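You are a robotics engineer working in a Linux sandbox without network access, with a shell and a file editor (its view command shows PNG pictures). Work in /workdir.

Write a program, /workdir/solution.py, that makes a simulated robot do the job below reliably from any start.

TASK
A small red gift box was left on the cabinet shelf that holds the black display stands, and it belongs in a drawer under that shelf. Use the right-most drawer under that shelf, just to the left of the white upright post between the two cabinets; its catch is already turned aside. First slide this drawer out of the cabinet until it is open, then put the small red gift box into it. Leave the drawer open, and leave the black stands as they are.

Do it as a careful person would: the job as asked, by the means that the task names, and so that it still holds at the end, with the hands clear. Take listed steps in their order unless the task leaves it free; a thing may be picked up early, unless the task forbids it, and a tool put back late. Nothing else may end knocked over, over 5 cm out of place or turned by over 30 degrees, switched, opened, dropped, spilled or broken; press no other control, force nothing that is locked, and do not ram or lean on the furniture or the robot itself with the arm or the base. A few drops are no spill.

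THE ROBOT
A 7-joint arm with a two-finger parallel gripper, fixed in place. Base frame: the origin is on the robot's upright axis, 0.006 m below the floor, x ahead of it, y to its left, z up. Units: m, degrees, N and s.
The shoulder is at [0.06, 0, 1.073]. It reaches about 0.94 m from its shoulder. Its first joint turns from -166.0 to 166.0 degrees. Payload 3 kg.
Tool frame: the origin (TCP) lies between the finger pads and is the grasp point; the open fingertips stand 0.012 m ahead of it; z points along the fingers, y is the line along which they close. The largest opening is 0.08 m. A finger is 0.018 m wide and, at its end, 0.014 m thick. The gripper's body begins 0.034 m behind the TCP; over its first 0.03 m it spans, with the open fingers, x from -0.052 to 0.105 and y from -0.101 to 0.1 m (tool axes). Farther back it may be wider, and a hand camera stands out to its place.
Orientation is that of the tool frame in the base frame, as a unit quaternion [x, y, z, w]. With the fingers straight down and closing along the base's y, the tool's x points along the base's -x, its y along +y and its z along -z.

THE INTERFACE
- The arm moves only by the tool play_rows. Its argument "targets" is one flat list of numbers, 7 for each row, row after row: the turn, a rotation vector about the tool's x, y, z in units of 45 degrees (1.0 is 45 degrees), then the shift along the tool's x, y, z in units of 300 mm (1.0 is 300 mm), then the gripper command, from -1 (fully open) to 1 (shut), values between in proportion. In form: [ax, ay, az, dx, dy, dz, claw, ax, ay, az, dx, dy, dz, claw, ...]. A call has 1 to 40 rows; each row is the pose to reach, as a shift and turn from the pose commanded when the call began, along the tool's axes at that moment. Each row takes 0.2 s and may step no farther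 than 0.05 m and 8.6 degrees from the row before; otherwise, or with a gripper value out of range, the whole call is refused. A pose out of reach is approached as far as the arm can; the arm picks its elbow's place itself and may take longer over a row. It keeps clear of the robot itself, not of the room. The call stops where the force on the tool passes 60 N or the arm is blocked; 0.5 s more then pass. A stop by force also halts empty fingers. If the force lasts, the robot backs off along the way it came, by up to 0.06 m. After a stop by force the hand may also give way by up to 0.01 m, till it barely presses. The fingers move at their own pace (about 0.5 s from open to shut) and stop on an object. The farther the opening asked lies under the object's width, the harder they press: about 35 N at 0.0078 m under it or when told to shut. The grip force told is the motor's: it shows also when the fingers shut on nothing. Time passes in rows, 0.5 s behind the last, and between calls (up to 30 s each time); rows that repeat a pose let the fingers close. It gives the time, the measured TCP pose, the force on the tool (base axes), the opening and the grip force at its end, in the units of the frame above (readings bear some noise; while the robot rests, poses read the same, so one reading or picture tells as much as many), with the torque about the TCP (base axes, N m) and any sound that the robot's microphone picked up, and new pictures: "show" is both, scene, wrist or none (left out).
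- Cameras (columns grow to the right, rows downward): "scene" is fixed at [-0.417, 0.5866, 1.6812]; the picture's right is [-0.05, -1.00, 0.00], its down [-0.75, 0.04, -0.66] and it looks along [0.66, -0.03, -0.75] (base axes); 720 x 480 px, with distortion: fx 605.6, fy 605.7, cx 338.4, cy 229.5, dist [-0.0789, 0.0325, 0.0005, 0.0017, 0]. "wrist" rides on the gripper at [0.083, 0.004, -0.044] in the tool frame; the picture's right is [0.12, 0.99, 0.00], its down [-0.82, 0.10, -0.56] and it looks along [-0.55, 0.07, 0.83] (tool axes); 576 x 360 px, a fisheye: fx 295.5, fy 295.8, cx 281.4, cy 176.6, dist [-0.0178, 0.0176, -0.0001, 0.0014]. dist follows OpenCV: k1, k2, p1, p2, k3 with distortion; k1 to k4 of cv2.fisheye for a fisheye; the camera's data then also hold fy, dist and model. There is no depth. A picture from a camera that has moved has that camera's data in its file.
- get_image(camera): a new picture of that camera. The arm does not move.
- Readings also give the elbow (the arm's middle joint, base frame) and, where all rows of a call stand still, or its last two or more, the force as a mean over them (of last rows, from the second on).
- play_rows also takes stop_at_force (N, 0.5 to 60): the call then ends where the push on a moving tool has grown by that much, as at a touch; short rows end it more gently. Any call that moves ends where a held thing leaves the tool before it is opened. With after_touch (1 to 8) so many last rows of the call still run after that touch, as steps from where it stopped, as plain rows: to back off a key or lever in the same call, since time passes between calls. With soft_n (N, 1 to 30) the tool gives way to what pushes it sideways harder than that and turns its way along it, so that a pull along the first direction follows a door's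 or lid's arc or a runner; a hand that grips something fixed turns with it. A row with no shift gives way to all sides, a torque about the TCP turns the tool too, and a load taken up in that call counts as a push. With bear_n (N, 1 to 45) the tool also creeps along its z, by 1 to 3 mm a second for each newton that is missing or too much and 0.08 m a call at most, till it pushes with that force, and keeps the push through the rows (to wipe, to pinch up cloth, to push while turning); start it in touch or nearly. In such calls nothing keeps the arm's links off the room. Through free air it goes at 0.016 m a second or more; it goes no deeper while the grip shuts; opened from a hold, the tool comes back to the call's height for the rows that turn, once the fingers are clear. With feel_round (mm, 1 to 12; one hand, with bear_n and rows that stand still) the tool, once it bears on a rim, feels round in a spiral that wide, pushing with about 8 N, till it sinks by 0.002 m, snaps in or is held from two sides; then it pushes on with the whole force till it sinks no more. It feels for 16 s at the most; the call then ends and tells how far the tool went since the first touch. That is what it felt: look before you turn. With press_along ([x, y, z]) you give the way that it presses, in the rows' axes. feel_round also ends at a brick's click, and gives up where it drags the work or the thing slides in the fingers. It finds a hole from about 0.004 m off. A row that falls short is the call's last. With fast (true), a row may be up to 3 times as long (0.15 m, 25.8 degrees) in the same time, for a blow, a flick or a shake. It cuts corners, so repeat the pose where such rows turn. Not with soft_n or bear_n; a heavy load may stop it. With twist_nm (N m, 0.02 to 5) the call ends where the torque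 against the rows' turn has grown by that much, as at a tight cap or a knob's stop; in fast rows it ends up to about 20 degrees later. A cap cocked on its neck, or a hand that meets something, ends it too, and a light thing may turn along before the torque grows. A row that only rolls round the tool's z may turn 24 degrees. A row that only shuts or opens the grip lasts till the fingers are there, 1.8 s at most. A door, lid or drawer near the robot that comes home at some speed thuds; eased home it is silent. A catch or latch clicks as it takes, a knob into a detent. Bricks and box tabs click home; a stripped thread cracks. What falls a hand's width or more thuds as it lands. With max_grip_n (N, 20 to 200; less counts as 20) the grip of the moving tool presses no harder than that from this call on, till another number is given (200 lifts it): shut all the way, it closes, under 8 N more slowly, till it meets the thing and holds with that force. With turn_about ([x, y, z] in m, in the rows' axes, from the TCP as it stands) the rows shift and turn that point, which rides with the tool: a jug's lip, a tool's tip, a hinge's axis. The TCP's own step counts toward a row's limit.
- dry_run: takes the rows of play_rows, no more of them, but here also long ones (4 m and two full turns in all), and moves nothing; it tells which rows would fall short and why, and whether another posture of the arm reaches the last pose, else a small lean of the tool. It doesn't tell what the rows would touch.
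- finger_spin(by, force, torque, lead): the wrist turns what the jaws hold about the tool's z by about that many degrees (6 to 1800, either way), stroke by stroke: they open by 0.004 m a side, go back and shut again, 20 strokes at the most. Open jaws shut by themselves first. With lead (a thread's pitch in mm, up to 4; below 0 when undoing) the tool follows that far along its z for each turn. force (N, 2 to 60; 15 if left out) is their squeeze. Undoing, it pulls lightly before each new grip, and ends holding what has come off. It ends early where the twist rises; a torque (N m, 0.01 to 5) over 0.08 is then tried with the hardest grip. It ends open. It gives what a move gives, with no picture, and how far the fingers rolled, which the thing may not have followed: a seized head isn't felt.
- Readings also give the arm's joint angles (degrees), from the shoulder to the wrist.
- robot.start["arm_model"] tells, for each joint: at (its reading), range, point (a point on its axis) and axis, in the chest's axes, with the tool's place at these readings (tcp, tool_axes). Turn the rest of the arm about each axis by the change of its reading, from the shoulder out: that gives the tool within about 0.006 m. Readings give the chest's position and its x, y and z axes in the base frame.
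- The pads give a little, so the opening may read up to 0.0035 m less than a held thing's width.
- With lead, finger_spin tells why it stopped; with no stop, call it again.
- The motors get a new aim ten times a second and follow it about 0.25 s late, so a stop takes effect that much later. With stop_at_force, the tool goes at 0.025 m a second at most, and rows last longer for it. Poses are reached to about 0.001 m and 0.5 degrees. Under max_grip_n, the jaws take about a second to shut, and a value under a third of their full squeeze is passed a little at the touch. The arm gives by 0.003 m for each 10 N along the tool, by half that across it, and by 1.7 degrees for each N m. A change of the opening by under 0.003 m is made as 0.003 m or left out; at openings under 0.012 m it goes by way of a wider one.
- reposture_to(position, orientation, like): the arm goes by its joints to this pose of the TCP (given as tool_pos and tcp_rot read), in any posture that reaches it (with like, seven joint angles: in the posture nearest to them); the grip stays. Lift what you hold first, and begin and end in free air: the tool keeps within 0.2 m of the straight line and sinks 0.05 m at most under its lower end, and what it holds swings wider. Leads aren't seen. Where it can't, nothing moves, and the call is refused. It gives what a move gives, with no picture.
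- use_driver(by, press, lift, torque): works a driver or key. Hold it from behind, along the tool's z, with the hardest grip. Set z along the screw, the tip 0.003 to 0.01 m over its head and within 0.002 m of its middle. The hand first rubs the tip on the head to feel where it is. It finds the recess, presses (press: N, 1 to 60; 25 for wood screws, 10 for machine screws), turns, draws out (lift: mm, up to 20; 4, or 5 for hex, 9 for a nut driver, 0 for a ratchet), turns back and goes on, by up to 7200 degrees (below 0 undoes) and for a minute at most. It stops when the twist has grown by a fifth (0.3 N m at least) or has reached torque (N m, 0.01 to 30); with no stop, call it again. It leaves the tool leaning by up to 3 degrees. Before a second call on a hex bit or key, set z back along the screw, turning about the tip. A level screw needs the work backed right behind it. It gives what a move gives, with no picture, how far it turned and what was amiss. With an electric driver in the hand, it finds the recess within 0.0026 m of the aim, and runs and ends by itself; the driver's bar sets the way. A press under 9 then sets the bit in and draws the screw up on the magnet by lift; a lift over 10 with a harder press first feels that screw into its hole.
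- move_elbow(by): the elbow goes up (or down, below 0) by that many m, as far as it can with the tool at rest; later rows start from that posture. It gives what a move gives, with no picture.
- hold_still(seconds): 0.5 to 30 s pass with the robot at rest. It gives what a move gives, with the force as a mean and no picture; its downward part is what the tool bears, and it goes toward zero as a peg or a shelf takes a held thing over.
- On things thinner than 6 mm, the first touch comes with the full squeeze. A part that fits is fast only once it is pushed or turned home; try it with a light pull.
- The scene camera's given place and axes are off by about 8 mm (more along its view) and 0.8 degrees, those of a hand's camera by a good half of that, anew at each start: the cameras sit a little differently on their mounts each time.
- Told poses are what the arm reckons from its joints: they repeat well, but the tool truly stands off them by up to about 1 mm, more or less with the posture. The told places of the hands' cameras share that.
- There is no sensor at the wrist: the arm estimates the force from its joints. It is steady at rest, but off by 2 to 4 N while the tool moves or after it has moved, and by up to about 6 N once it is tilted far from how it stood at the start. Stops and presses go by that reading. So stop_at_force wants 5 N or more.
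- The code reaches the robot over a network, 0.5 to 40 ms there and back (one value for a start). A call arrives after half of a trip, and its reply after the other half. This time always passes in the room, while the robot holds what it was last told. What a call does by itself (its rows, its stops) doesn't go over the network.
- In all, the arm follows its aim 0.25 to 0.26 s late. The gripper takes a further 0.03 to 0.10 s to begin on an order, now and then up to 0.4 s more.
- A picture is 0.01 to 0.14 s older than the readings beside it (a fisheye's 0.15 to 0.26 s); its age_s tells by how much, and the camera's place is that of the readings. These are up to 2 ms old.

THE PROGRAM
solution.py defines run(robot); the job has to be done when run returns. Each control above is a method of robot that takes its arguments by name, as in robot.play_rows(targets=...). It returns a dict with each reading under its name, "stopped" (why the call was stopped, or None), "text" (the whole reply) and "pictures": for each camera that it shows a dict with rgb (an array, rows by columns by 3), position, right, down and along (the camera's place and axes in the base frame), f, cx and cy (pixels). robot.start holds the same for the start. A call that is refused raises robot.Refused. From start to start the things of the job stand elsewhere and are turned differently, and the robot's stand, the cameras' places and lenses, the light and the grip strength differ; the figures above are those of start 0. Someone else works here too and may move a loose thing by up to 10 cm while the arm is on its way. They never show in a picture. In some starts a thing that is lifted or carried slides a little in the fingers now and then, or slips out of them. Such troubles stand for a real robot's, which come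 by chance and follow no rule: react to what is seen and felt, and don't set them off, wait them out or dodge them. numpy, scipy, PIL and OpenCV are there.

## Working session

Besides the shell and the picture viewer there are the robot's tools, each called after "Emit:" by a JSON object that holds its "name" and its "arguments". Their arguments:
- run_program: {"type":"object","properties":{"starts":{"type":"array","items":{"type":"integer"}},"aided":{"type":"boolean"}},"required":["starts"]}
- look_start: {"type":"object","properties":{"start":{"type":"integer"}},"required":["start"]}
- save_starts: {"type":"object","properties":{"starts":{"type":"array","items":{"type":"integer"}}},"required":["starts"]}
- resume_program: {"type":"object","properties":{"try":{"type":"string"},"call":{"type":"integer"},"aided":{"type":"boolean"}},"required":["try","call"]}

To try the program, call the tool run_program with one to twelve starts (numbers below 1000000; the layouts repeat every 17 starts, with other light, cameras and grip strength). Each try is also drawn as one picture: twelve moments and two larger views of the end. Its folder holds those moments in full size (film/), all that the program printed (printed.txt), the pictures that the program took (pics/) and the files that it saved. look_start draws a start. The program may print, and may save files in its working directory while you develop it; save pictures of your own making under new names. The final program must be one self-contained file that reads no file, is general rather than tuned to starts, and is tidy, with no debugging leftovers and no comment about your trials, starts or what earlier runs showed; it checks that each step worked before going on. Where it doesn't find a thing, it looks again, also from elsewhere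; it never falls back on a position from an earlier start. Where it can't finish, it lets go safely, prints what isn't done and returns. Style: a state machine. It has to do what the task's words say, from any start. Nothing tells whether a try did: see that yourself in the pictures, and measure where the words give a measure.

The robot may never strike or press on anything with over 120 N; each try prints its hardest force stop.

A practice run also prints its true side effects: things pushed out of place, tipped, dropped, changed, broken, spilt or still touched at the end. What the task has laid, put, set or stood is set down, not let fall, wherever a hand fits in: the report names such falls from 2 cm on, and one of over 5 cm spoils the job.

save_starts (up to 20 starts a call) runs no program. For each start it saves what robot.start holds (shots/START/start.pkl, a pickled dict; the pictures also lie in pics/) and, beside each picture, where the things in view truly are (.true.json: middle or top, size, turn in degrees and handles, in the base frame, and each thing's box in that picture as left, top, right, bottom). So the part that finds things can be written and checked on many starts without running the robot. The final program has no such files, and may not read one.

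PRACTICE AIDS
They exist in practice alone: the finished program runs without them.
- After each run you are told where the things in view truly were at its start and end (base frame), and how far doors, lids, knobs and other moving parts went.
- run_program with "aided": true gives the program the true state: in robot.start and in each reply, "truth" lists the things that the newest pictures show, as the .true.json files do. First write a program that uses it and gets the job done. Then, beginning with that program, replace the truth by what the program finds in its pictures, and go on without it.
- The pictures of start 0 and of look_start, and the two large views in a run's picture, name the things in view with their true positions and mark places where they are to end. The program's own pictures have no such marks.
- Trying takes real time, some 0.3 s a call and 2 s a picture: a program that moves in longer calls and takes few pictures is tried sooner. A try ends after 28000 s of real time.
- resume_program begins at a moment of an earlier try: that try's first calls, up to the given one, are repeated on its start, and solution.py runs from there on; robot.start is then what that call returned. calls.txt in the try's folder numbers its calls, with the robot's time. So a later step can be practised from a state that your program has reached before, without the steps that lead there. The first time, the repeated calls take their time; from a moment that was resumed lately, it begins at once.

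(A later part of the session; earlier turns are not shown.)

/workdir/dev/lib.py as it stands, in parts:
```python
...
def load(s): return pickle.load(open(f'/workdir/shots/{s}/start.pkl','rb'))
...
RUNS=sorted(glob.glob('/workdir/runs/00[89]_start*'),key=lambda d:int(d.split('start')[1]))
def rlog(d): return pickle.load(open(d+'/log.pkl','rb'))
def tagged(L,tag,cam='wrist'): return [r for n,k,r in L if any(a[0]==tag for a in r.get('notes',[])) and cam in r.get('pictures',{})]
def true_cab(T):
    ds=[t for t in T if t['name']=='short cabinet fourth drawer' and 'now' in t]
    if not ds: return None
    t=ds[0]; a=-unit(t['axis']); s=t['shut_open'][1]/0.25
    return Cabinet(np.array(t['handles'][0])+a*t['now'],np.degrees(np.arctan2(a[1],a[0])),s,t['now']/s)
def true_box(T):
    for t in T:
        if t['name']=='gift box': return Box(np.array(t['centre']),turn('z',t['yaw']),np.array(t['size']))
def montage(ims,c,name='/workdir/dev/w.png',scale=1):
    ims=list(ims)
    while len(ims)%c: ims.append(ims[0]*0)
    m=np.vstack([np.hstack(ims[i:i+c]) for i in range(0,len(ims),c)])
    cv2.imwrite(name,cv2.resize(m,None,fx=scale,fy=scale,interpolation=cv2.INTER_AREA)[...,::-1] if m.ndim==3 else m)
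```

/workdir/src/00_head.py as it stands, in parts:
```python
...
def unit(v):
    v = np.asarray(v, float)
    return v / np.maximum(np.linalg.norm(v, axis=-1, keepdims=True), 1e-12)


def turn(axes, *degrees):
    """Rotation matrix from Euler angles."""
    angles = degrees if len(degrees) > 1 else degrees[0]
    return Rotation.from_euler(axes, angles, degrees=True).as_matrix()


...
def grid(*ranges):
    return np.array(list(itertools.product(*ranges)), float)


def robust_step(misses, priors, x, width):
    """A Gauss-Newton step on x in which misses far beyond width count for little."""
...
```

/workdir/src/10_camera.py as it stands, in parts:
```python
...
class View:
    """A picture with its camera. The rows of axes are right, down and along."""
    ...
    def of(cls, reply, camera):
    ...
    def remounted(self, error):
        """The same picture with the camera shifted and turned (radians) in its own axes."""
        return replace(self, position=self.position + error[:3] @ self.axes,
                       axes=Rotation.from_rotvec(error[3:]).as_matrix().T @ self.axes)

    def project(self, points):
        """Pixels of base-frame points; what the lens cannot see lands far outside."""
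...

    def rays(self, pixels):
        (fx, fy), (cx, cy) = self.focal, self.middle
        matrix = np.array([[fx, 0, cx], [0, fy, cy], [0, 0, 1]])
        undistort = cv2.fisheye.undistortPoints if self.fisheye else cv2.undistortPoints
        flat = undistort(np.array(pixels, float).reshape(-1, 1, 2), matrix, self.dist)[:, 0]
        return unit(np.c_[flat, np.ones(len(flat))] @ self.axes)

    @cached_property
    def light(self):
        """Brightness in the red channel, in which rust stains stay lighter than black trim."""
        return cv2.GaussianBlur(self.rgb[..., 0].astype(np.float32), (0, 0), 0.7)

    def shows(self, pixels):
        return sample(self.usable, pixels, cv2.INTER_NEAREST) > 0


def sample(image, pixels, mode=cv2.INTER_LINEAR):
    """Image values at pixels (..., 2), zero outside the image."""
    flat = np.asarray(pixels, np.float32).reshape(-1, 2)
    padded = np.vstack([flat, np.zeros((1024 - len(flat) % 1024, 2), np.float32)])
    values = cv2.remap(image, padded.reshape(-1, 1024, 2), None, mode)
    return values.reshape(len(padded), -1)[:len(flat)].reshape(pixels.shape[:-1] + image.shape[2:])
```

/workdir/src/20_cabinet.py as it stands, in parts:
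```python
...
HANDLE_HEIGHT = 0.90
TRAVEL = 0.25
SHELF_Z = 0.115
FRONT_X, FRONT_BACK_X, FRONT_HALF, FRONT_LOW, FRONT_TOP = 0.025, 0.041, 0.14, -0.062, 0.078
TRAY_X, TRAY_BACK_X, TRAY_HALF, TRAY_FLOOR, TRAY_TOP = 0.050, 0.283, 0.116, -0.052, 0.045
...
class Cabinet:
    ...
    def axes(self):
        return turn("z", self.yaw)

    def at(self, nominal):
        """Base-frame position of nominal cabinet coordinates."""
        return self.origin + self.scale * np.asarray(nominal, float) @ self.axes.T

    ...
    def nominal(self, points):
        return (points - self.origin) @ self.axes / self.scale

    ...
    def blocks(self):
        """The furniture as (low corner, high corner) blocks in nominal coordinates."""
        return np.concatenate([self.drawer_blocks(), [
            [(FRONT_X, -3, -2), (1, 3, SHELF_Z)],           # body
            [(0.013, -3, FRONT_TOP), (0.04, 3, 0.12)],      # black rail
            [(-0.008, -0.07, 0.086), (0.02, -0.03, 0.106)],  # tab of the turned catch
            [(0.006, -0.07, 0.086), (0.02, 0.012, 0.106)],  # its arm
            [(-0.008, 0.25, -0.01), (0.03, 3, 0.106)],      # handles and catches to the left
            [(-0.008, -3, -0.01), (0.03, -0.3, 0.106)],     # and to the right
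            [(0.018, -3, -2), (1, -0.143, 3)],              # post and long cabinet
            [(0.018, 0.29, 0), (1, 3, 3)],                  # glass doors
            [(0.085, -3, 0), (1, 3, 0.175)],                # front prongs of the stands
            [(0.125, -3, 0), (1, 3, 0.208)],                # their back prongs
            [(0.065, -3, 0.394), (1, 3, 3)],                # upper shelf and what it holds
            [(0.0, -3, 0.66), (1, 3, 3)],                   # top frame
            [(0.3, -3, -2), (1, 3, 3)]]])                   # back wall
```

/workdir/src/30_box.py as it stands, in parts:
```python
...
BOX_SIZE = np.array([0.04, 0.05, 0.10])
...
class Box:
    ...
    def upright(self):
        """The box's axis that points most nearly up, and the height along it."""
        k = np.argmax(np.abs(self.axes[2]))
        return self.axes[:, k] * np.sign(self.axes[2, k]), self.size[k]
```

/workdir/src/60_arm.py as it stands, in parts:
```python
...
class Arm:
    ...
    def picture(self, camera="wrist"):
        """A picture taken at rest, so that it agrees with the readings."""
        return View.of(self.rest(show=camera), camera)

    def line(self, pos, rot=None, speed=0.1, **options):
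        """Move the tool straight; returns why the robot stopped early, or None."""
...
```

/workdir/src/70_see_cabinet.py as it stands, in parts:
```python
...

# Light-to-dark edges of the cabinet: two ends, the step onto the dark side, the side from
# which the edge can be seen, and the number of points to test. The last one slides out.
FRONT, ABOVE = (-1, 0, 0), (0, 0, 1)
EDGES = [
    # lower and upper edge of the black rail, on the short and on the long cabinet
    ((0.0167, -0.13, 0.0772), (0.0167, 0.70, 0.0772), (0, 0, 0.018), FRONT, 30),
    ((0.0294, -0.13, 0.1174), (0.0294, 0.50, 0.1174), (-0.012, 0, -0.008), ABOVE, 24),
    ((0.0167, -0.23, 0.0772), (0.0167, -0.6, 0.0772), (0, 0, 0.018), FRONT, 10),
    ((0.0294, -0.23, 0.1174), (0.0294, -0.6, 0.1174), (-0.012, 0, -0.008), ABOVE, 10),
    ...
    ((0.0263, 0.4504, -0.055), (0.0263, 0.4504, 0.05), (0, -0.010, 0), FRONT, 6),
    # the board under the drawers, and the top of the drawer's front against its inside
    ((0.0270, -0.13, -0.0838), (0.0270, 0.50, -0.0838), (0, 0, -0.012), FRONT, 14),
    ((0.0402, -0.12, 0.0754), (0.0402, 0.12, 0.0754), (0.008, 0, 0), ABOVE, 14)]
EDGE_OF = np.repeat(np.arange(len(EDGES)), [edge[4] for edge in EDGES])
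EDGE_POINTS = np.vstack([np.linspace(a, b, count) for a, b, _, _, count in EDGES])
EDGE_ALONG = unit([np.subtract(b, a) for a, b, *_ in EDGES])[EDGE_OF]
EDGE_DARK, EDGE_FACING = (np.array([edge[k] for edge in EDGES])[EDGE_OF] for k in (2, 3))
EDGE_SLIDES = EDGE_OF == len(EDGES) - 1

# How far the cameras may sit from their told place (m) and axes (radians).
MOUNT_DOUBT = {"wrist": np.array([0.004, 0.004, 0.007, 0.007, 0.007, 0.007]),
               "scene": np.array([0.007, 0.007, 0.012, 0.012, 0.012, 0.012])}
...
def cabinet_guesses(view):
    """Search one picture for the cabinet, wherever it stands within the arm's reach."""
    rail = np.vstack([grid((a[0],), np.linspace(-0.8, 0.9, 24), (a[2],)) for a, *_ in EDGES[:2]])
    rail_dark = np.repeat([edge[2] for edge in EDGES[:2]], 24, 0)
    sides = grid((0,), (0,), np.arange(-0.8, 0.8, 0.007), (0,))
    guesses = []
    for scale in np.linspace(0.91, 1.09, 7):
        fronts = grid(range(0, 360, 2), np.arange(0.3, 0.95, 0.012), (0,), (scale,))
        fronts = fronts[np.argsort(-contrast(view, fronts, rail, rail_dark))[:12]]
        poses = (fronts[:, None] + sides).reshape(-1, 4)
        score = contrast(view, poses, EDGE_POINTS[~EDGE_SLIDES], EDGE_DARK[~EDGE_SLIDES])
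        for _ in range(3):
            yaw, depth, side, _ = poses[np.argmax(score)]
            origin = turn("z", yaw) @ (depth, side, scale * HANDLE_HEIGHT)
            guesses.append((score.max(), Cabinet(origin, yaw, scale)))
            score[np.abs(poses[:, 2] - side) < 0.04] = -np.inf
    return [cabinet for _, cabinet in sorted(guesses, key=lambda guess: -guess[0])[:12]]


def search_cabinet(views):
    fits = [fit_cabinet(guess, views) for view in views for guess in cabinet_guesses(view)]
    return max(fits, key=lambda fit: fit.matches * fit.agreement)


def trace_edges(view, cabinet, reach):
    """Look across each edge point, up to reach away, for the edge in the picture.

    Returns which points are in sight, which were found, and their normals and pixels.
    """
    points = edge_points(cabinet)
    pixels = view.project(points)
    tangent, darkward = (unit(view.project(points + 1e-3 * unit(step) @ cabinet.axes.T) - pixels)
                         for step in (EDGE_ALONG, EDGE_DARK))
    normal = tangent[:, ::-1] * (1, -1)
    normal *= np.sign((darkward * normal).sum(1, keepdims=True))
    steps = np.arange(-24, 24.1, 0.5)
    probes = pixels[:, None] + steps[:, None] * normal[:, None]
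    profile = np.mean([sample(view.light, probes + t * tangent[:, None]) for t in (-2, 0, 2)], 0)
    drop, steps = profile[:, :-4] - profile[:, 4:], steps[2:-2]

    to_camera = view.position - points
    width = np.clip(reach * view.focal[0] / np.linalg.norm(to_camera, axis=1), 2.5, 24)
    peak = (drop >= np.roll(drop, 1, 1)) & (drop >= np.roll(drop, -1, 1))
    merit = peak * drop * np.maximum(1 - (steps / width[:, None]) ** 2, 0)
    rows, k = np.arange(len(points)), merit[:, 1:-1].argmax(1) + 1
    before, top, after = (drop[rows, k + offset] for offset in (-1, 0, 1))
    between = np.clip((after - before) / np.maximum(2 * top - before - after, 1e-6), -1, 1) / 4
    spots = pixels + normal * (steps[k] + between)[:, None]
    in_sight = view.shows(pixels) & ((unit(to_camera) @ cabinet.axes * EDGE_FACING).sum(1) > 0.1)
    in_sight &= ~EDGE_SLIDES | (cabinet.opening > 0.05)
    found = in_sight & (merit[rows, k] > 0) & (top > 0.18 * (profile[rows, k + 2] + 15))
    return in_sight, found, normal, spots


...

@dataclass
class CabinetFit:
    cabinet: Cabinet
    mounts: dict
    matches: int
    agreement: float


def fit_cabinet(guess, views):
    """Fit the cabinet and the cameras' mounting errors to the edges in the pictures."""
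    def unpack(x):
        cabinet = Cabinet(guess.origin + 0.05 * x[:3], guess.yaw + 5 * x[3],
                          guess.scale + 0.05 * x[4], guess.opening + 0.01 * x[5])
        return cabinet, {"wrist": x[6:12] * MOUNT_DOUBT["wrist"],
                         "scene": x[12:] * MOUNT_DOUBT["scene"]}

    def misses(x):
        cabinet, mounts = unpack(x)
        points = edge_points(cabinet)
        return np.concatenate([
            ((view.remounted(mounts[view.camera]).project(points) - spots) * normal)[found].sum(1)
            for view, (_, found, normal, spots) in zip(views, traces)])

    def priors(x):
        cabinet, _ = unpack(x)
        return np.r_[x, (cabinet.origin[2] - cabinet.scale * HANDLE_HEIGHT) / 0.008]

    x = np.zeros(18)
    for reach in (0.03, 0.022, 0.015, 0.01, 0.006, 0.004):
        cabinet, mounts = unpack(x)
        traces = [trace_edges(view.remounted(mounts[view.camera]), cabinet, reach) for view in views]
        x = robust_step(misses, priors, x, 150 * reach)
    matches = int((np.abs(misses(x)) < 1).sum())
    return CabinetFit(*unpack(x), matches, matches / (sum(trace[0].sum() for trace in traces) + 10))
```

View /workdir/dev/w.png

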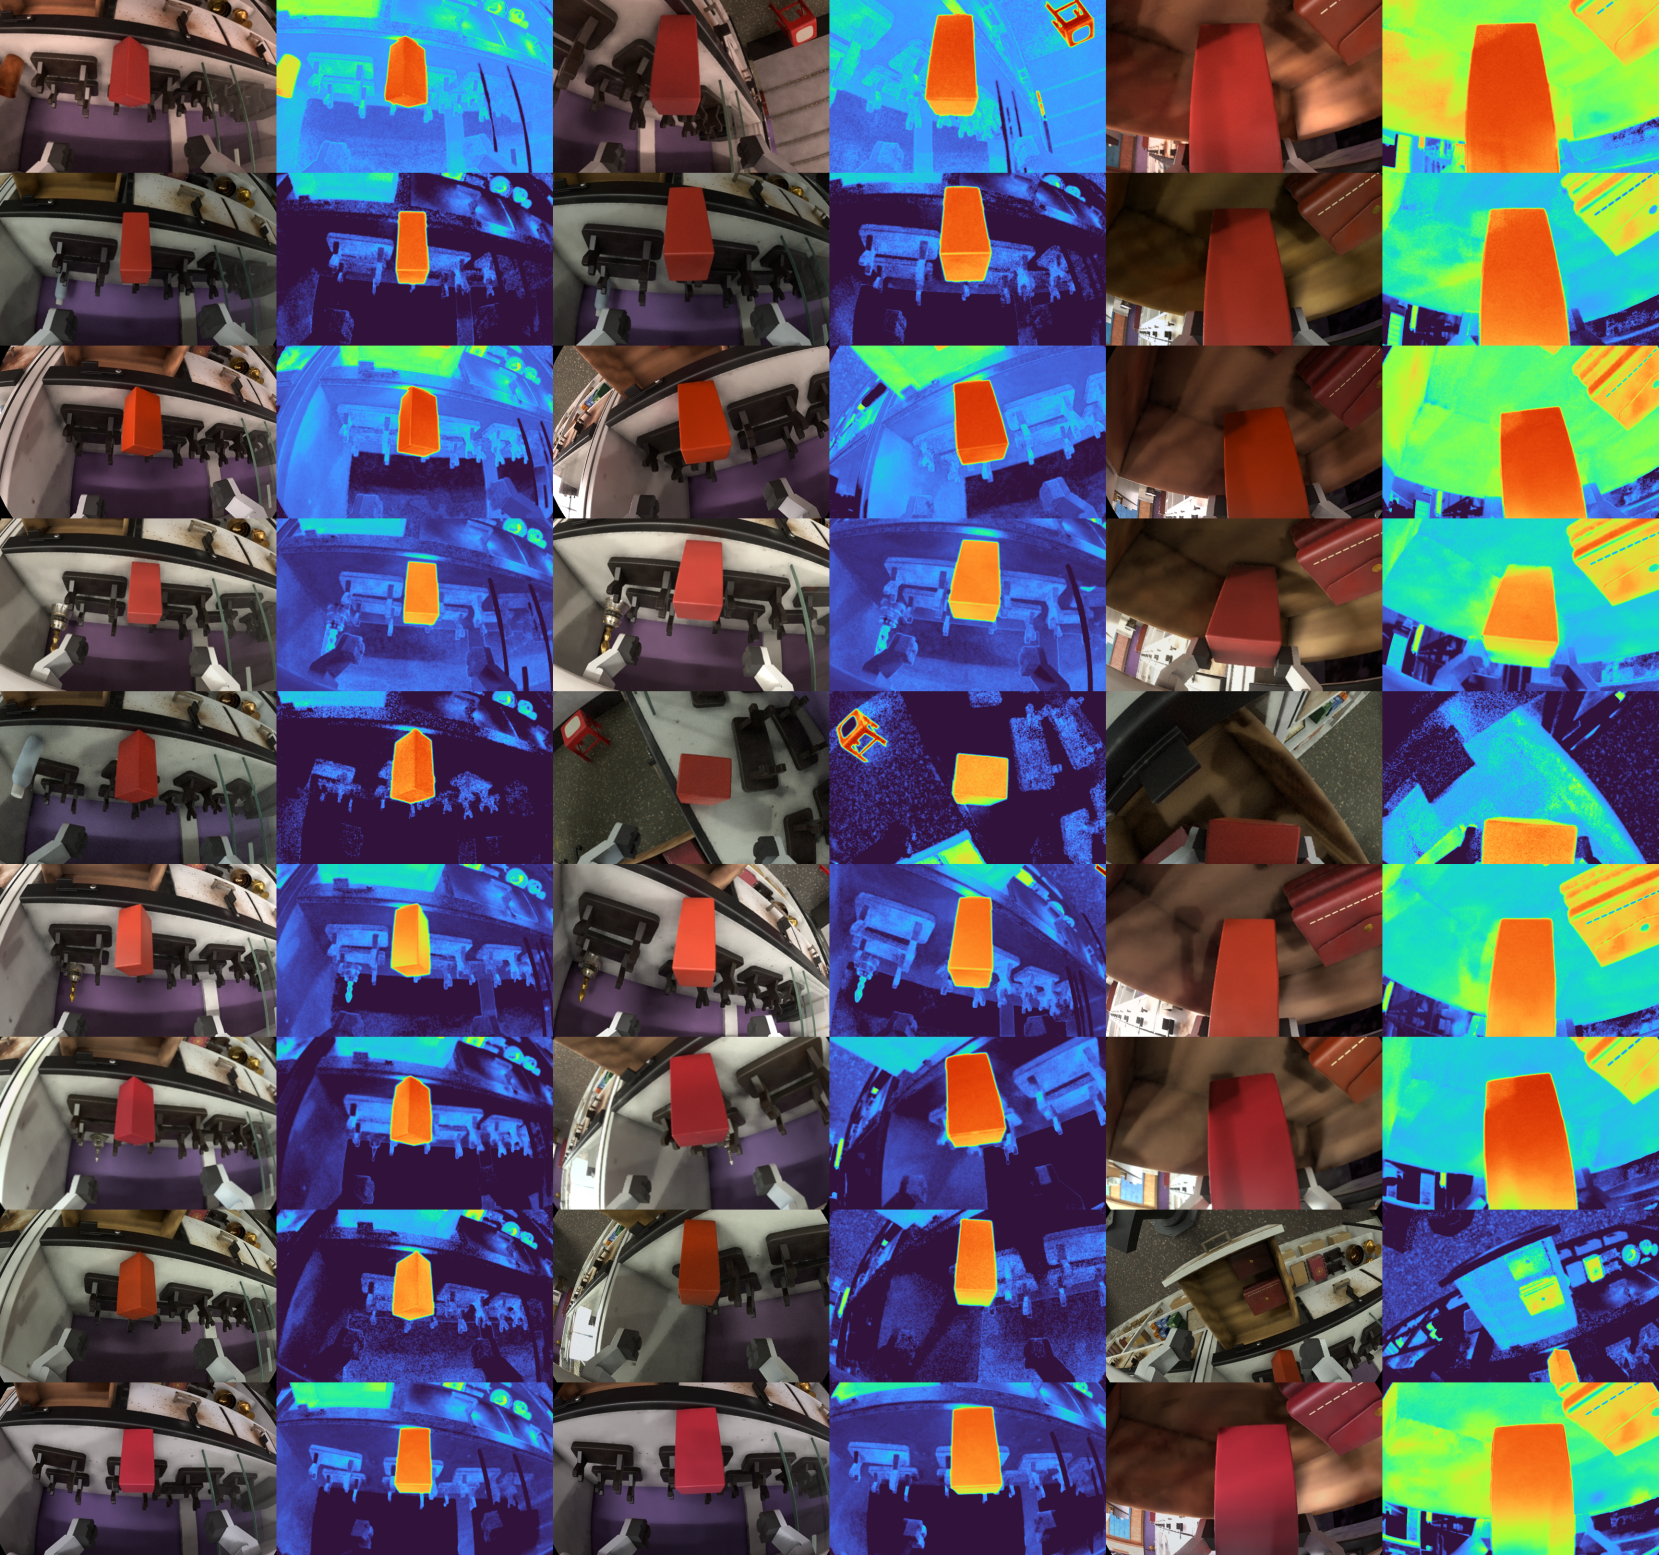

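```bash
cd /workdir && python3 - <<'E'
p='src/10_camera.py'; s=open(p).read()
s=s.replace('''    def shows(self, pixels):
        return sample(self.usable, pixels, cv2.INTER_NEAREST) > 0
''','''    @cached_property
    def redness(self):
        """From 0 for grey to about 255 for pure red, nearly the same in light and shade."""
        rgb = cv2.GaussianBlur(self.rgb.astype(np.float32), (0, 0), 0.7)
        return 255 * np.maximum(rgb[..., 0] - rgb[..., 1:].max(2), 0) / (rgb[..., 0] + 30)

    def shows(self, pixels):
        return sample(self.usable, pixels, cv2.INTER_NEAREST) > 0

    def trace(self, image, points, along, across, reach):
        """Look across edges, up to reach away, for the place where the image's value drops."""
        pixels = self.project(points)
        tangent, onward = (unit(self.project(points + 1e-3 * unit(step)) - pixels)
                           for step in (along, across))
        normal = tangent[:, ::-1] * (1, -1)
        normal *= np.sign((onward * normal).sum(1, keepdims=True))
        steps = np.arange(-24, 24.1, 0.5)
        probes = pixels[:, None] + steps[:, None] * normal[:, None]
        profile = np.mean([sample(image, probes + t * tangent[:, None]) for t in (-2, 0, 2)], 0)
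        drop = (profile[:, :-4] - profile[:, 4:]) * self.shows(probes[:, 4:] + 3 * normal[:, None])
        steps = steps[2:-2]

        width = np.clip(reach * self.focal[0] / np.linalg.norm(points - self.position, axis=1), 2.5, 24)
        peak = (drop >= np.roll(drop, 1, 1)) & (drop >= np.roll(drop, -1, 1))
        merit = peak * drop * np.maximum(1 - (steps / width[:, None]) ** 2, 0)
        rows, k = np.arange(len(points)), merit[:, 1:-1].argmax(1) + 1
        before, top, after = (drop[rows, k + offset] for offset in (-1, 0, 1))
        between = np.clip((after - before) / np.maximum(2 * top - before - after, 1e-6), -1, 1) / 4
        in_sight = self.shows(pixels)
        found = in_sight & (merit[rows, k] > 0) & (top > 0.12 * (profile[rows, k + 2] + 25))
        spots = pixels + normal * (steps[k] + between)[:, None]
        return Trace(in_sight.sum(), found, normal[found], spots[found])


@dataclass
class Trace:
    """Where a picture shows the edge points of a model."""
    in_sight: int
    found: np.ndarray
    normals: np.ndarray
    spots: np.ndarray

    def misses(self, pixels):
        return ((pixels[self.found] - self.spots) * self.normals).sum(1)

    def matches(self, pixels, tolerance):
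        return int((np.abs(self.misses(pixels)) < tolerance).sum())
''')
open(p,'w').write(s)

p='src/70_see_cabinet.py'; s=open(p).read()
s=s.replace('''# Light-to-dark edges of the cabinet: two ends, the step onto the dark side, the side from
# which the edge can be seen, and the number of points to test. The last one slides out.''','''# Light-to-dark edges of the cabinet: two ends, the step onto the dark side, the side from
# which the edge can be seen, and the number of points to test.''')
s=s.replace('''    # the board under the drawers, and the top of the drawer's front against its inside
    ((0.0270, -0.13, -0.0838), (0.0270, 0.50, -0.0838), (0, 0, -0.012), FRONT, 14),
    ((0.0402, -0.12, 0.0754), (0.0402, 0.12, 0.0754), (0.008, 0, 0), ABOVE, 14)]''','''    # the board under the drawers
    ((0.0270, -0.13, -0.0838), (0.0270, 0.50, -0.0838), (0, 0, -0.012), FRONT, 14)]''')
s=s.replace("EDGE_SLIDES = EDGE_OF == len(EDGES) - 1\n","").replace("EDGE_POINTS[~EDGE_SLIDES], EDGE_DARK[~EDGE_SLIDES]","EDGE_POINTS, EDGE_DARK")
s=s.replace("key=lambda fit: fit.matches * fit.agreement)","key=lambda fit: fit.merit)")
s=s[:s.index('def trace_edges')]+'''@dataclass
class Fit:
    """A fitted thing, with the edge points in sight and those matched in each picture."""
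    thing: object
    in_sight: list
    matches: list
    mounts: dict = None

    @property
    def agreement(self):
        return sum(self.matches) / (sum(self.in_sight) + 3)

    @property
    def newest_agreement(self):
        return self.matches[-1] / (self.in_sight[-1] + 3)

    @property
    def merit(self):
        return sum(self.matches) * self.agreement


def fit_cabinet(guess, views):
    """Fit the cabinet and the cameras' mounting errors to the edges in uncorrected pictures."""
    def unpack(x):
        cabinet = replace(guess, origin=guess.origin + 0.05 * x[:3], yaw=guess.yaw + 5 * x[3],
                          scale=guess.scale + 0.05 * x[4])
        return cabinet, {"wrist": x[5:11] * MOUNT_DOUBT["wrist"],
                         "scene": x[11:] * MOUNT_DOUBT["scene"]}

    def pixels(x):
        cabinet, mounts = unpack(x)
        return [view.remounted(mounts[view.camera]).project(cabinet.at(EDGE_POINTS[faces]))
                for view, faces in zip(views, facing)]

    def misses(x):
        return np.concatenate([trace.misses(p) for trace, p in zip(traces, pixels(x))])

    def priors(x):
        cabinet, _ = unpack(x)
        return np.r_[x, (cabinet.origin[2] - cabinet.scale * HANDLE_HEIGHT) / 0.008]

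    facing = [(unit(guess.nominal(view.position) - EDGE_POINTS) * EDGE_FACING).sum(1) > 0.1
              for view in views]
    x = np.zeros(17)
    for reach in (0.03, 0.022, 0.015, 0.01, 0.006, 0.004):
        cabinet, mounts = unpack(x)
        traces = [view.remounted(mounts[view.camera]).trace(
            view.light, cabinet.at(EDGE_POINTS[faces]), EDGE_ALONG[faces] @ cabinet.axes.T,
            EDGE_DARK[faces] @ cabinet.axes.T, reach) for view, faces in zip(views, facing)]
        x = robust_step(misses, priors, x, 150 * reach)
    cabinet, mounts = unpack(x)
    return Fit(cabinet, [trace.in_sight for trace in traces],
               [trace.matches(p, 1.0) for trace, p in zip(traces, pixels(x))], mounts)


def drawer_opening(cabinet, views):
    """How far the drawer is out, from the white top of its front against its dark inside."""
    openings = np.arange(0, TRAVEL + 0.02, 0.001)
    out = openings[:, None, None] * (1, 0, 0)
    rim = grid((FRONT_BACK_X,), np.linspace(-0.11, 0.11, 23), (FRONT_TOP,)) - out
    drop = 0
    for view in views:
        white, dark = (view.project(cabinet.at(rim + (step, 0, 0))) for step in (-0.0015, 0.0015))
        whiteness = view.rgb.min(2).astype(np.float32)
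        drop += ((sample(whiteness, white) - sample(whiteness, dark))
                 * view.shows(white) * view.shows(2 * dark - white)).sum(1)
    if openings[np.argmax(drop)] > 0.035:
        return openings[np.argmax(drop)]

    # The top lies under the rail: take the depth at which the front's stains coincide.
    front = grid((FRONT_X,), np.arange(-0.125, 0.125, 0.002), np.arange(-0.05, 0.04, 0.002))
    stains = []
    for view in views:
        pixels = view.project(cabinet.at(front - out[:40]))
        detail = np.clip(view.light / (cv2.GaussianBlur(view.light, (0, 0), 3) + 5) - 1, -0.2, 0.2)
        stains.append(sample(detail - np.median(detail), pixels) * view.shows(pixels))
    return openings[np.argmax(sum((a * b).sum(1) for a, b in itertools.combinations(stains, 2)))]


'''
open(p,'w').write(s)
p='src/20_cabinet.py'; s=open(p).read()
s=s.replace("0.025, 0.041, 0.14, -0.062, 0.078","0.025, 0.040, 0.14, -0.062, 0.0755").replace("(1, -0.143, 3)","(1, -0.139, 3)")
open(p,'w').write(s)
E
cat > src/72_see_box.py <<'E'
# ---------------------------------------------------------------------- finding the box

def outline(box, eye):
    """Points on the box's silhouette as fractions of its size, with their edges' axes."""
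    seen_from = (eye - box.centre) @ box.axes / box.size
    points, along = [], []
    for k, a, b in itertools.product(range(3), (-0.5, 0.5), (-0.5, 0.5)):
        if (seen_from[k - 2] / a > 1) != (seen_from[k - 1] / b > 1):
            for t in np.linspace(-0.42, 0.42, int(box.size[k] / 0.005)):
                points.append(np.roll((t, a, b), k))
                along.append(np.eye(3)[k])
    return np.reshape(points, (-1, 3)), np.reshape(along, (-1, 3))


def fit_box(guess, views, shift=0.02, swing=0.3, size=0.0):
    """Fit the box to red outlines. The doubts (m, radians, share) may be given per box axis."""
    def unpack(x):
        return Box(guess.centre + guess.axes @ (shift * x[:3]),
                   guess.axes @ Rotation.from_rotvec(swing * x[3:6]).as_matrix(),
                   guess.size * np.exp(size * np.clip(x[6:], -5, 5)))

    def pixels(x):
        box = unpack(x)
        return [view.project(box.at(points)) for view, (points, _) in zip(views, outlines)]

    def misses(x):
        return np.concatenate([trace.misses(p) for trace, p in zip(traces, pixels(x))])

    x = np.zeros(9)
    for reach in (0.02, 0.014, 0.009, 0.006, 0.004, 0.004):
        box = unpack(x)
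        outlines = [outline(box, view.position) for view in views]
        traces = [view.trace(view.redness, box.at(points), along @ box.axes.T,
                             (points * (1 - along)) @ box.axes.T, reach)
                  for view, (points, along) in zip(views, outlines)]
        x = robust_step(misses, lambda x: x, x, 250 * reach)
    return Fit(unpack(x), [trace.in_sight for trace in traces],
               [trace.matches(p, 1.5) for trace, p in zip(traces, pixels(x))])


def red_places(views, places):
    """Middles of the lumps among the places that look red in all pictures, reddest first."""
    seen = [(view, view.project(places)) for view in views]
    shown = np.array([view.shows(pixels) for view, pixels in seen])
    red = np.where(shown, [sample(view.redness, pixels) for view, pixels in seen], 255).min(0)
    red[shown.sum(0) < max(2, len(views) / 2)] = 0
    for _ in range(3):
        if red.max() < 70:
            return
        middle = places[np.argmax(red)]
        for _ in range(3):
            near = np.linalg.norm(places - middle, axis=1) < 0.07
            middle = np.average(places[near], axis=0, weights=red[near] ** 6)
        red[near] = 0
        yield middle


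def search_box(cabinet, views, low, high):
    """The best fit of a box that rests on any face within a nominal block, or None."""
    places = cabinet.at(grid(*(np.arange(a, b, 0.008) for a, b in zip(low, high))))
    fits = [fit_box(Box(middle, turn("z", yaw), np.roll(BOX_SIZE, face) * cabinet.scale),
                    views, swing=np.array([0.1, 0.1, 0.4]), size=0.03)
            for middle in red_places(views, places) for face in range(3) for yaw in range(0, 180, 30)]
    fits = [fit for fit in fits if fit.agreement > 0.55 and np.allclose(
        np.sort(fit.thing.size), BOX_SIZE * cabinet.scale, rtol=0.15)]
    return max(fits, key=lambda fit: fit.merit, default=None)


E
cat > dev/t_box.py <<'E'
from lib import *
np.set_printoptions(precision=1)
for d in RUNS:
    L=rlog(d); st=L[0][2]; c=true_cab(st['truth'])
    V=[View.of(st,'scene'),View.of(st,'wrist')]+[View.of(r,'wrist') for t in ('cab','handle','tray','box') for r in tagged(L,t)]
    f=fit_cabinet(c,V); m=f.mounts; cab=f.thing
    W=lambda t:[View.of(r,'wrist').remounted(m['wrist']) for r in tagged(L,t)]
    print(d[-7:],c.nominal(cab.origin)*1000,'open %.3f'%drawer_opening(cab,W('cab')),*['%.3f/%.3f'%(drawer_opening(cab,[v,v]),true_cab(r['truth']).opening) for v,r in zip(W('tray'),tagged(L,'tray'))])
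    if not W('box'): continue
    t=time.process_time(); fb=search_box(cab,W('box'),(0,-0.14,0.12),(0.25,0.45,0.22)); b=fb.thing; tb=true_box(st['truth'])
    def cmp(b,tb): 
        k=np.argmin(b.size); return '%s yaw %.1f tilt %.1f'%((b.centre-tb.centre)@c.axes*1000,(np.degrees(np.arctan2(b.axes[1,k],b.axes[0,k])-np.arctan2(tb.axes[1,0],tb.axes[0,0]))+90)%180-90,np.degrees(np.arccos(b.upright()[0][2])))
    print('   box',cmp(b,tb),[x['tilt'] for x in st['truth'] if x['name']=='gift box'][0],(np.sort(b.size)-tb.size)*1000,'%.2f %.1fs'%(fb.agreement,time.process_time()-t))
    g=fit_box(b,W('box')+W('pregrip'),size=0.03); print('   +pre',cmp(g.thing,tb),(np.sort(g.thing.size)-tb.size)*1000,'%.2f'%g.newest_agreement,end='')
    h=fit_box(g.thing,W('atgrip'),0.003,0.03); print('  at',cmp(h.thing,tb),h.in_sight,h.matches)
    if W('end'):
        e=search_box(cab,W('end'),(-0.21,-0.12,-0.05),(0.03,0.12,0.08)); print('   end',e and cmp(e.thing,true_box(tagged(L,'end')[0]['truth'])),e and e.agreement)
E
cd dev && python3 t_box.py
```

```text
_start0 [ 0.3 -0.4 -0.3] open 0.025 0.248/0.248 0.248/0.248
   box [ 2.   0.2 -0. ] yaw -0.1 tilt 1.2 0 [0.2 0.5 0.3] 0.92 1.4s
   +pre [1.5 0.2 0.3] yaw -0.1 tilt 0.4 [-0.6  0.2  0.1] 0.93  at [-2.1 -0.  -1.2] yaw 0.6 tilt 4.0 [np.int64(54)] [54]
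   end [-0.7 -0.8  1.3] yaw -2.4 tilt 0.5 0.9784172661870504
_start1 [ 0.7 -0.6  0.5] open 0.032 0.119/0.119 0.249/0.250 0.249/0.250
   box [-0.  -0.8  0.3] yaw -0.6 tilt 2.8 4 [ 0.4  0.2 -0.6] 0.89 2.4s
   +pre [ 0.  -0.7  0.5] yaw 0.8 tilt 3.7 [-0.4  0.8 -1.4] 0.88  at [ 0.8  0.2 -0.2] yaw 1.3 tilt 3.9 [np.int64(41)] [36]
   end [-2.2 -0.8  6.1] yaw -2.0 tilt 1.2 0.949685534591195
_start2 [0.3 0.1 0.9] open 0.033 0.249/0.249 0.249/0.249
   box [-1.3  0.   0.3] yaw 0.3 tilt 0.7 0 [ 0.4 -0.6  0.7] 0.95 1.5s
   +pre [-1.3  0.1  0.3] yaw 0.5 tilt 0.8 [ 0.2 -0.8  0.8] 0.92  at [-0.1  0.3  0.7] yaw 0.3 tilt 1.1 [np.int64(38)] [34]
   end [-2.1  1.4  5.9] yaw -2.0 tilt 0.8 0.951048951048951
_start3 [-0.2 -0.8  0.2] open 0.033 0.249/0.249 0.249/0.249
   box [-1.2 -0.5 -0.2] yaw -1.5 tilt 3.4 4 [ 0.1 -0.5  0.9] 0.97 0.7s
   +pre [-1.3 -0.5 -0.2] yaw -1.2 tilt 3.3 [ 0.2 -0.4  0.8] 0.90  at [-1.  -0.4  0.5] yaw -1.0 tilt 2.9 [np.int64(37)] [33]
   end [-1.8  0.1  3. ] yaw -1.2 tilt 0.6 0.920863309352518
_start4 [-1.  -0.1 -0.3] open 0.025 0.248/0.248 0.248/0.248
   box [ 0.2 -0.4 -0.2] yaw 0.2 tilt 1.2 0 [ 0.1 -0.7  0.2] 0.96 1.4s
   +pre [ 0.  -0.3 -0.3] yaw -0.1 tilt 1.3 [-0.2 -0.5  0.1] 0.89  at [-0.  -0.4 -0.3] yaw -0.2 tilt 1.7 [np.int64(45)] [43]
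   end [-0.5 -2.   0.7] yaw 1.4 tilt 0.6 0.9568345323741008
_start5 [ 0.2  1.1 -0.9] open 0.033 0.177/0.177 0.249/0.250 0.250/0.250
   box [-0.6  0.8 -0.7] yaw 0.1 tilt 5.9 5 [-0.1 -0.1  0.5] 0.91 1.5s
   +pre [-0.3  0.7 -1. ] yaw -0.8 tilt 6.0 [-0.7  0.1  0.2] 0.94  at [ 1.1 -0.  -0.8] yaw -0.6 tilt 5.7 [np.int64(47)] [47]
   end [-2.5  1.   4.7] yaw -2.6 tilt 0.4 0.9741935483870968
_start6 [ 0.5 -0.   0.3] open 0.033 0.248/0.248 0.248/0.248
   box [-0.4 -0.1  1.6] yaw 0.3 tilt 0.8 0 [-0.2 -0.4 -0.5] 0.94 1.5s
   +pre [-0.6  0.   1.6] yaw 0.1 tilt 0.8 [-0.2 -0.5 -0.6] 0.96  at [-0.1  0.4  0.2] yaw -0.3 tilt 1.4 [np.int64(41)] [41]
   end [-0.9  0.2  4.2] yaw -0.8 tilt 0.8 0.9483870967741935
_start8 [-0.6 -0.9 -0.5] open 0.033 0.249/0.249 0.248/0.249
   box [ 0.8 -1.  -0.5] yaw 0.3 tilt 3.8 3 [-0.6 -0.2 -0.1] 0.91 2.2s
   +pre [-0.6 -0.8  0.1] yaw 0.3 tilt 2.9 [-0.9 -0.9  0.1] 0.86  at [-0.1  0.2 -0.9] yaw 0.5 tilt 3.1 [np.int64(14)] [14]
   end [-1.5 -1.4  2. ] yaw -1.3 tilt 0.9 0.9712230215827338
_start9 [-1.6  1.5  0.1] open 0.034 0.248/0.249 0.249/0.249
   box [-2.4  0.6  1.1] yaw -0.3 tilt 3.1 4 [ 0.3 -0.1  0.9] 0.93 1.5s
   +pre [-1.7  0.6  1. ] yaw -0.5 tilt 3.8 [ 0.3 -0.   0.9] 0.85  at [0.5 0.3 0.8] yaw -0.3 tilt 3.9 [np.int64(44)] [38]
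   end [-2.7  1.5  5.4] yaw -1.8 tilt 0.8 0.958041958041958
start10 [-0.9  0.   0.1] open 0.025 0.247/0.247 0.247/0.247
   box [-1.7 -0.1  0.7] yaw 0.1 tilt 3.1 4 [-0.2  0.1 -0.4] 0.93 0.7s
   +pre [-1.8 -0.1  1. ] yaw -0.0 tilt 3.6 [-0.2  0.  -0.7] 0.94  at [-1.2  0.4  0. ] yaw 0.3 tilt 3.0 [np.int64(40)] [38]
   end [-1.4 -0.3  3.1] yaw -1.0 tilt 0.8 0.9784172661870504
start11 [0.1 0.7 0.1] open 0.034 0.248/0.249 0.248/0.249
   box [-0.1  0.   0.7] yaw -1.2 tilt 3.6 4 [0.5 0.4 0.5] 0.90 2.2s
   +pre [0.4 0.1 0.3] yaw -1.2 tilt 3.6 [1.  0.1 0.3] 0.84  at [ 1.6 -0.8 -0.5] yaw -1.5 tilt 3.5 [np.int64(43)] [40]
   end [-1.6 -0.5  2.9] yaw -0.6 tilt 0.8 0.9225806451612903
start13 [-0.1 -0.6  0.6] open 0.032 0.249/0.249 0.249/0.249
   box [ 0.1 -1.1  0.9] yaw -1.0 tilt 2.7 3 [ 0.6 -0.3 -1. ] 0.97 2.0s
   +pre [-0.  -1.1  1. ] yaw -0.3 tilt 2.9 [ 0.5 -0.3 -1.3] 0.93  at [ 0.7 -1.5 -0.2] yaw -0.3 tilt 2.8 [np.int64(43)] [42]
start15 [ 0.3  2.8 -1. ] open 0.033
start16 [-0.1 -0.9  0.2] open 0.033 0.249/0.249 0.249/0.249
   box [ 0.7 -0.2 -0.2] yaw 0.0 tilt 5.7 5 [ 0.  -0.7  1.1] 0.92 1.4s
   +pre [ 0.6 -0.1 -0.1] yaw -0.1 tilt 5.2 [-0.1 -0.7  1.1] 0.89  at [0.9 0.1 0.9] yaw 0.1 tilt 4.6 [np.int64(38)] [35]
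   end [-2.  -0.   3.6] yaw -1.4 tilt 0.7 0.9712230215827338
```

```bash
cd /workdir && python3 - <<'E'
p='src/70_see_cabinet.py'; s=open(p).read()
s=s.replace('''    stains = []
''','''    front, stains = front[np.abs(front[:, 1]) > 0.06], []
''')
open(p,'w').write(s)
E
cat > src/74_see_clutter.py <<'E'
# ----------------------------------------------------------------- finding other things

def stereo_points(left, right, target):
    """Points on the sharp edges that two pictures both show around a target."""
    baseline = right.position - left.position
    across = unit(baseline)
    down = unit(np.cross(target - left.position, across))
    axes = np.array([across, down, np.cross(across, down)])
    focal, span = 230.0, 192
    pixels = np.stack(np.meshgrid(np.arange(-230.0 - span, 230), np.arange(-200.0, 200)), -1)
    offsets, images, shown = [], [], []
    for view in (left, right):
        x, _, z = axes @ (target - view.position)
        offsets.append(np.array([focal * x / z + (span / 2 if view is right else 0), 0]))
        rays = np.dstack([(pixels + offsets[-1]) / focal, np.ones(pixels.shape[:2])]) @ axes
        seen = view.project(view.position + rays)
        shown.append(cv2.erode(view.shows(seen).astype(np.uint8), np.ones((7, 7))))
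        images.append(sample(cv2.GaussianBlur(view.rgb, (0, 0), 0.8), seen))
    matcher = cv2.StereoSGBM_create(0, span, 5, 400, 2400, disp12MaxDiff=1, uniquenessRatio=15,
                                    speckleWindowSize=120, speckleRange=2, mode=cv2.STEREO_SGBM_MODE_HH)
    shift = matcher.compute(*images) / 16
    disparity = shift + offsets[0][0] - offsets[1][0]
    sharp = np.abs(cv2.Sobel(np.log(images[0] + np.float32(20)), -1, 1, 0)).max(2) > 0.3
    good = (shift > 0) & (disparity > 8) & sharp & (shown[0] > 0)
    rays = np.c_[pixels[good] + offsets[0], np.full(good.sum(), focal)] @ axes
    return left.position + rays * np.linalg.norm(baseline) / disparity[good, None]


E
cat > dev/prep.py <<'E'
from lib import *
out={}
for d in RUNS:
    L=rlog(d); st=L[0][2]; c=true_cab(st['truth'])
    V=[View.of(st,'scene'),View.of(st,'wrist')]+[View.of(r,'wrist') for t in ('cab','handle','tray','box') for r in tagged(L,t)]
    f=fit_cabinet(c,V); out[d]=(f.thing,f.mounts)
    print(drawer_opening(f.thing,[View.of(r,'wrist').remounted(f.mounts['wrist']) for r in tagged(L,'cab')]),end=' ')
pickle.dump(out,open('fits.pkl','wb'))
E
cat > dev/t_stereo.py <<'E'
from lib import *
F=pickle.load(open('fits.pkl','rb')); ims=[]
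def plot(clouds,cab,ax,lo,hi):
    im=np.zeros((360,576,3),np.uint8)
    for k in np.arange(-0.3,0.6,0.1):
        cv2.line(im,(int((0.42-k)*1000),0),(int((0.42-k)*1000),360),(50,50,50)); cv2.line(im,(0,int((hi-k)*1000)),(576,int((hi-k)*1000)),(50,50,50))
    for P,col in zip(clouds,[(255,60,60),(60,255,60),(90,90,255),(255,255,255)]):
        n=cab.nominal(P); n=n[(n[:,2]>0.135)&(n[:,0]>0)&(n[:,0]<0.28)]; u=((0.42-n[:,1])*1000).astype(int); v=((hi-n[:,ax])*1000).astype(int); g=(u>=0)&(u<576)&(v>=0)&(v<360); im[v[g],u[g]]=col
    return cv2.dilate(im,np.ones((2,2)))
for d in [RUNS[i] for i in (0,1,5,6,7,10)]:
    L=rlog(d); cab,m=F[d]; W=[View.of(r,'wrist').remounted(m['wrist']) for r in tagged(L,'box')]; b=true_box(L[0][2]['truth'])
    t=time.process_time(); cl=[stereo_points(a,b_,b.centre) for a,b_ in zip(W,W[1:])]; print(time.process_time()-t,[len(x) for x in cl])
    ims+=[W[1].rgb[::-1,::-1],plot(cl,cab,2,0.1,0.44),plot(cl,cab,0,0,0.33)]
montage(ims,3,scale=0.8)
E
cd dev && python3 prep.py && python3 t_stereo.py
```

```text
0.025 0.033 0.033 0.035 0.025 0.033 0.033 0.036000000000000004 0.034 0.025 0.034 0.034 0.033 0.024 0.693131729 [19247, 18039, 10531]
0.5706203999999999 [23836, 21042, 27243]
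0.567385609 [23320, 20503, 15026]
0.5661260480000001 [19329, 14556, 11584]
0.5927540590000002 [23522, 19451, 24689]
0.5705171769999997 [25100, 20532, 14163]
```

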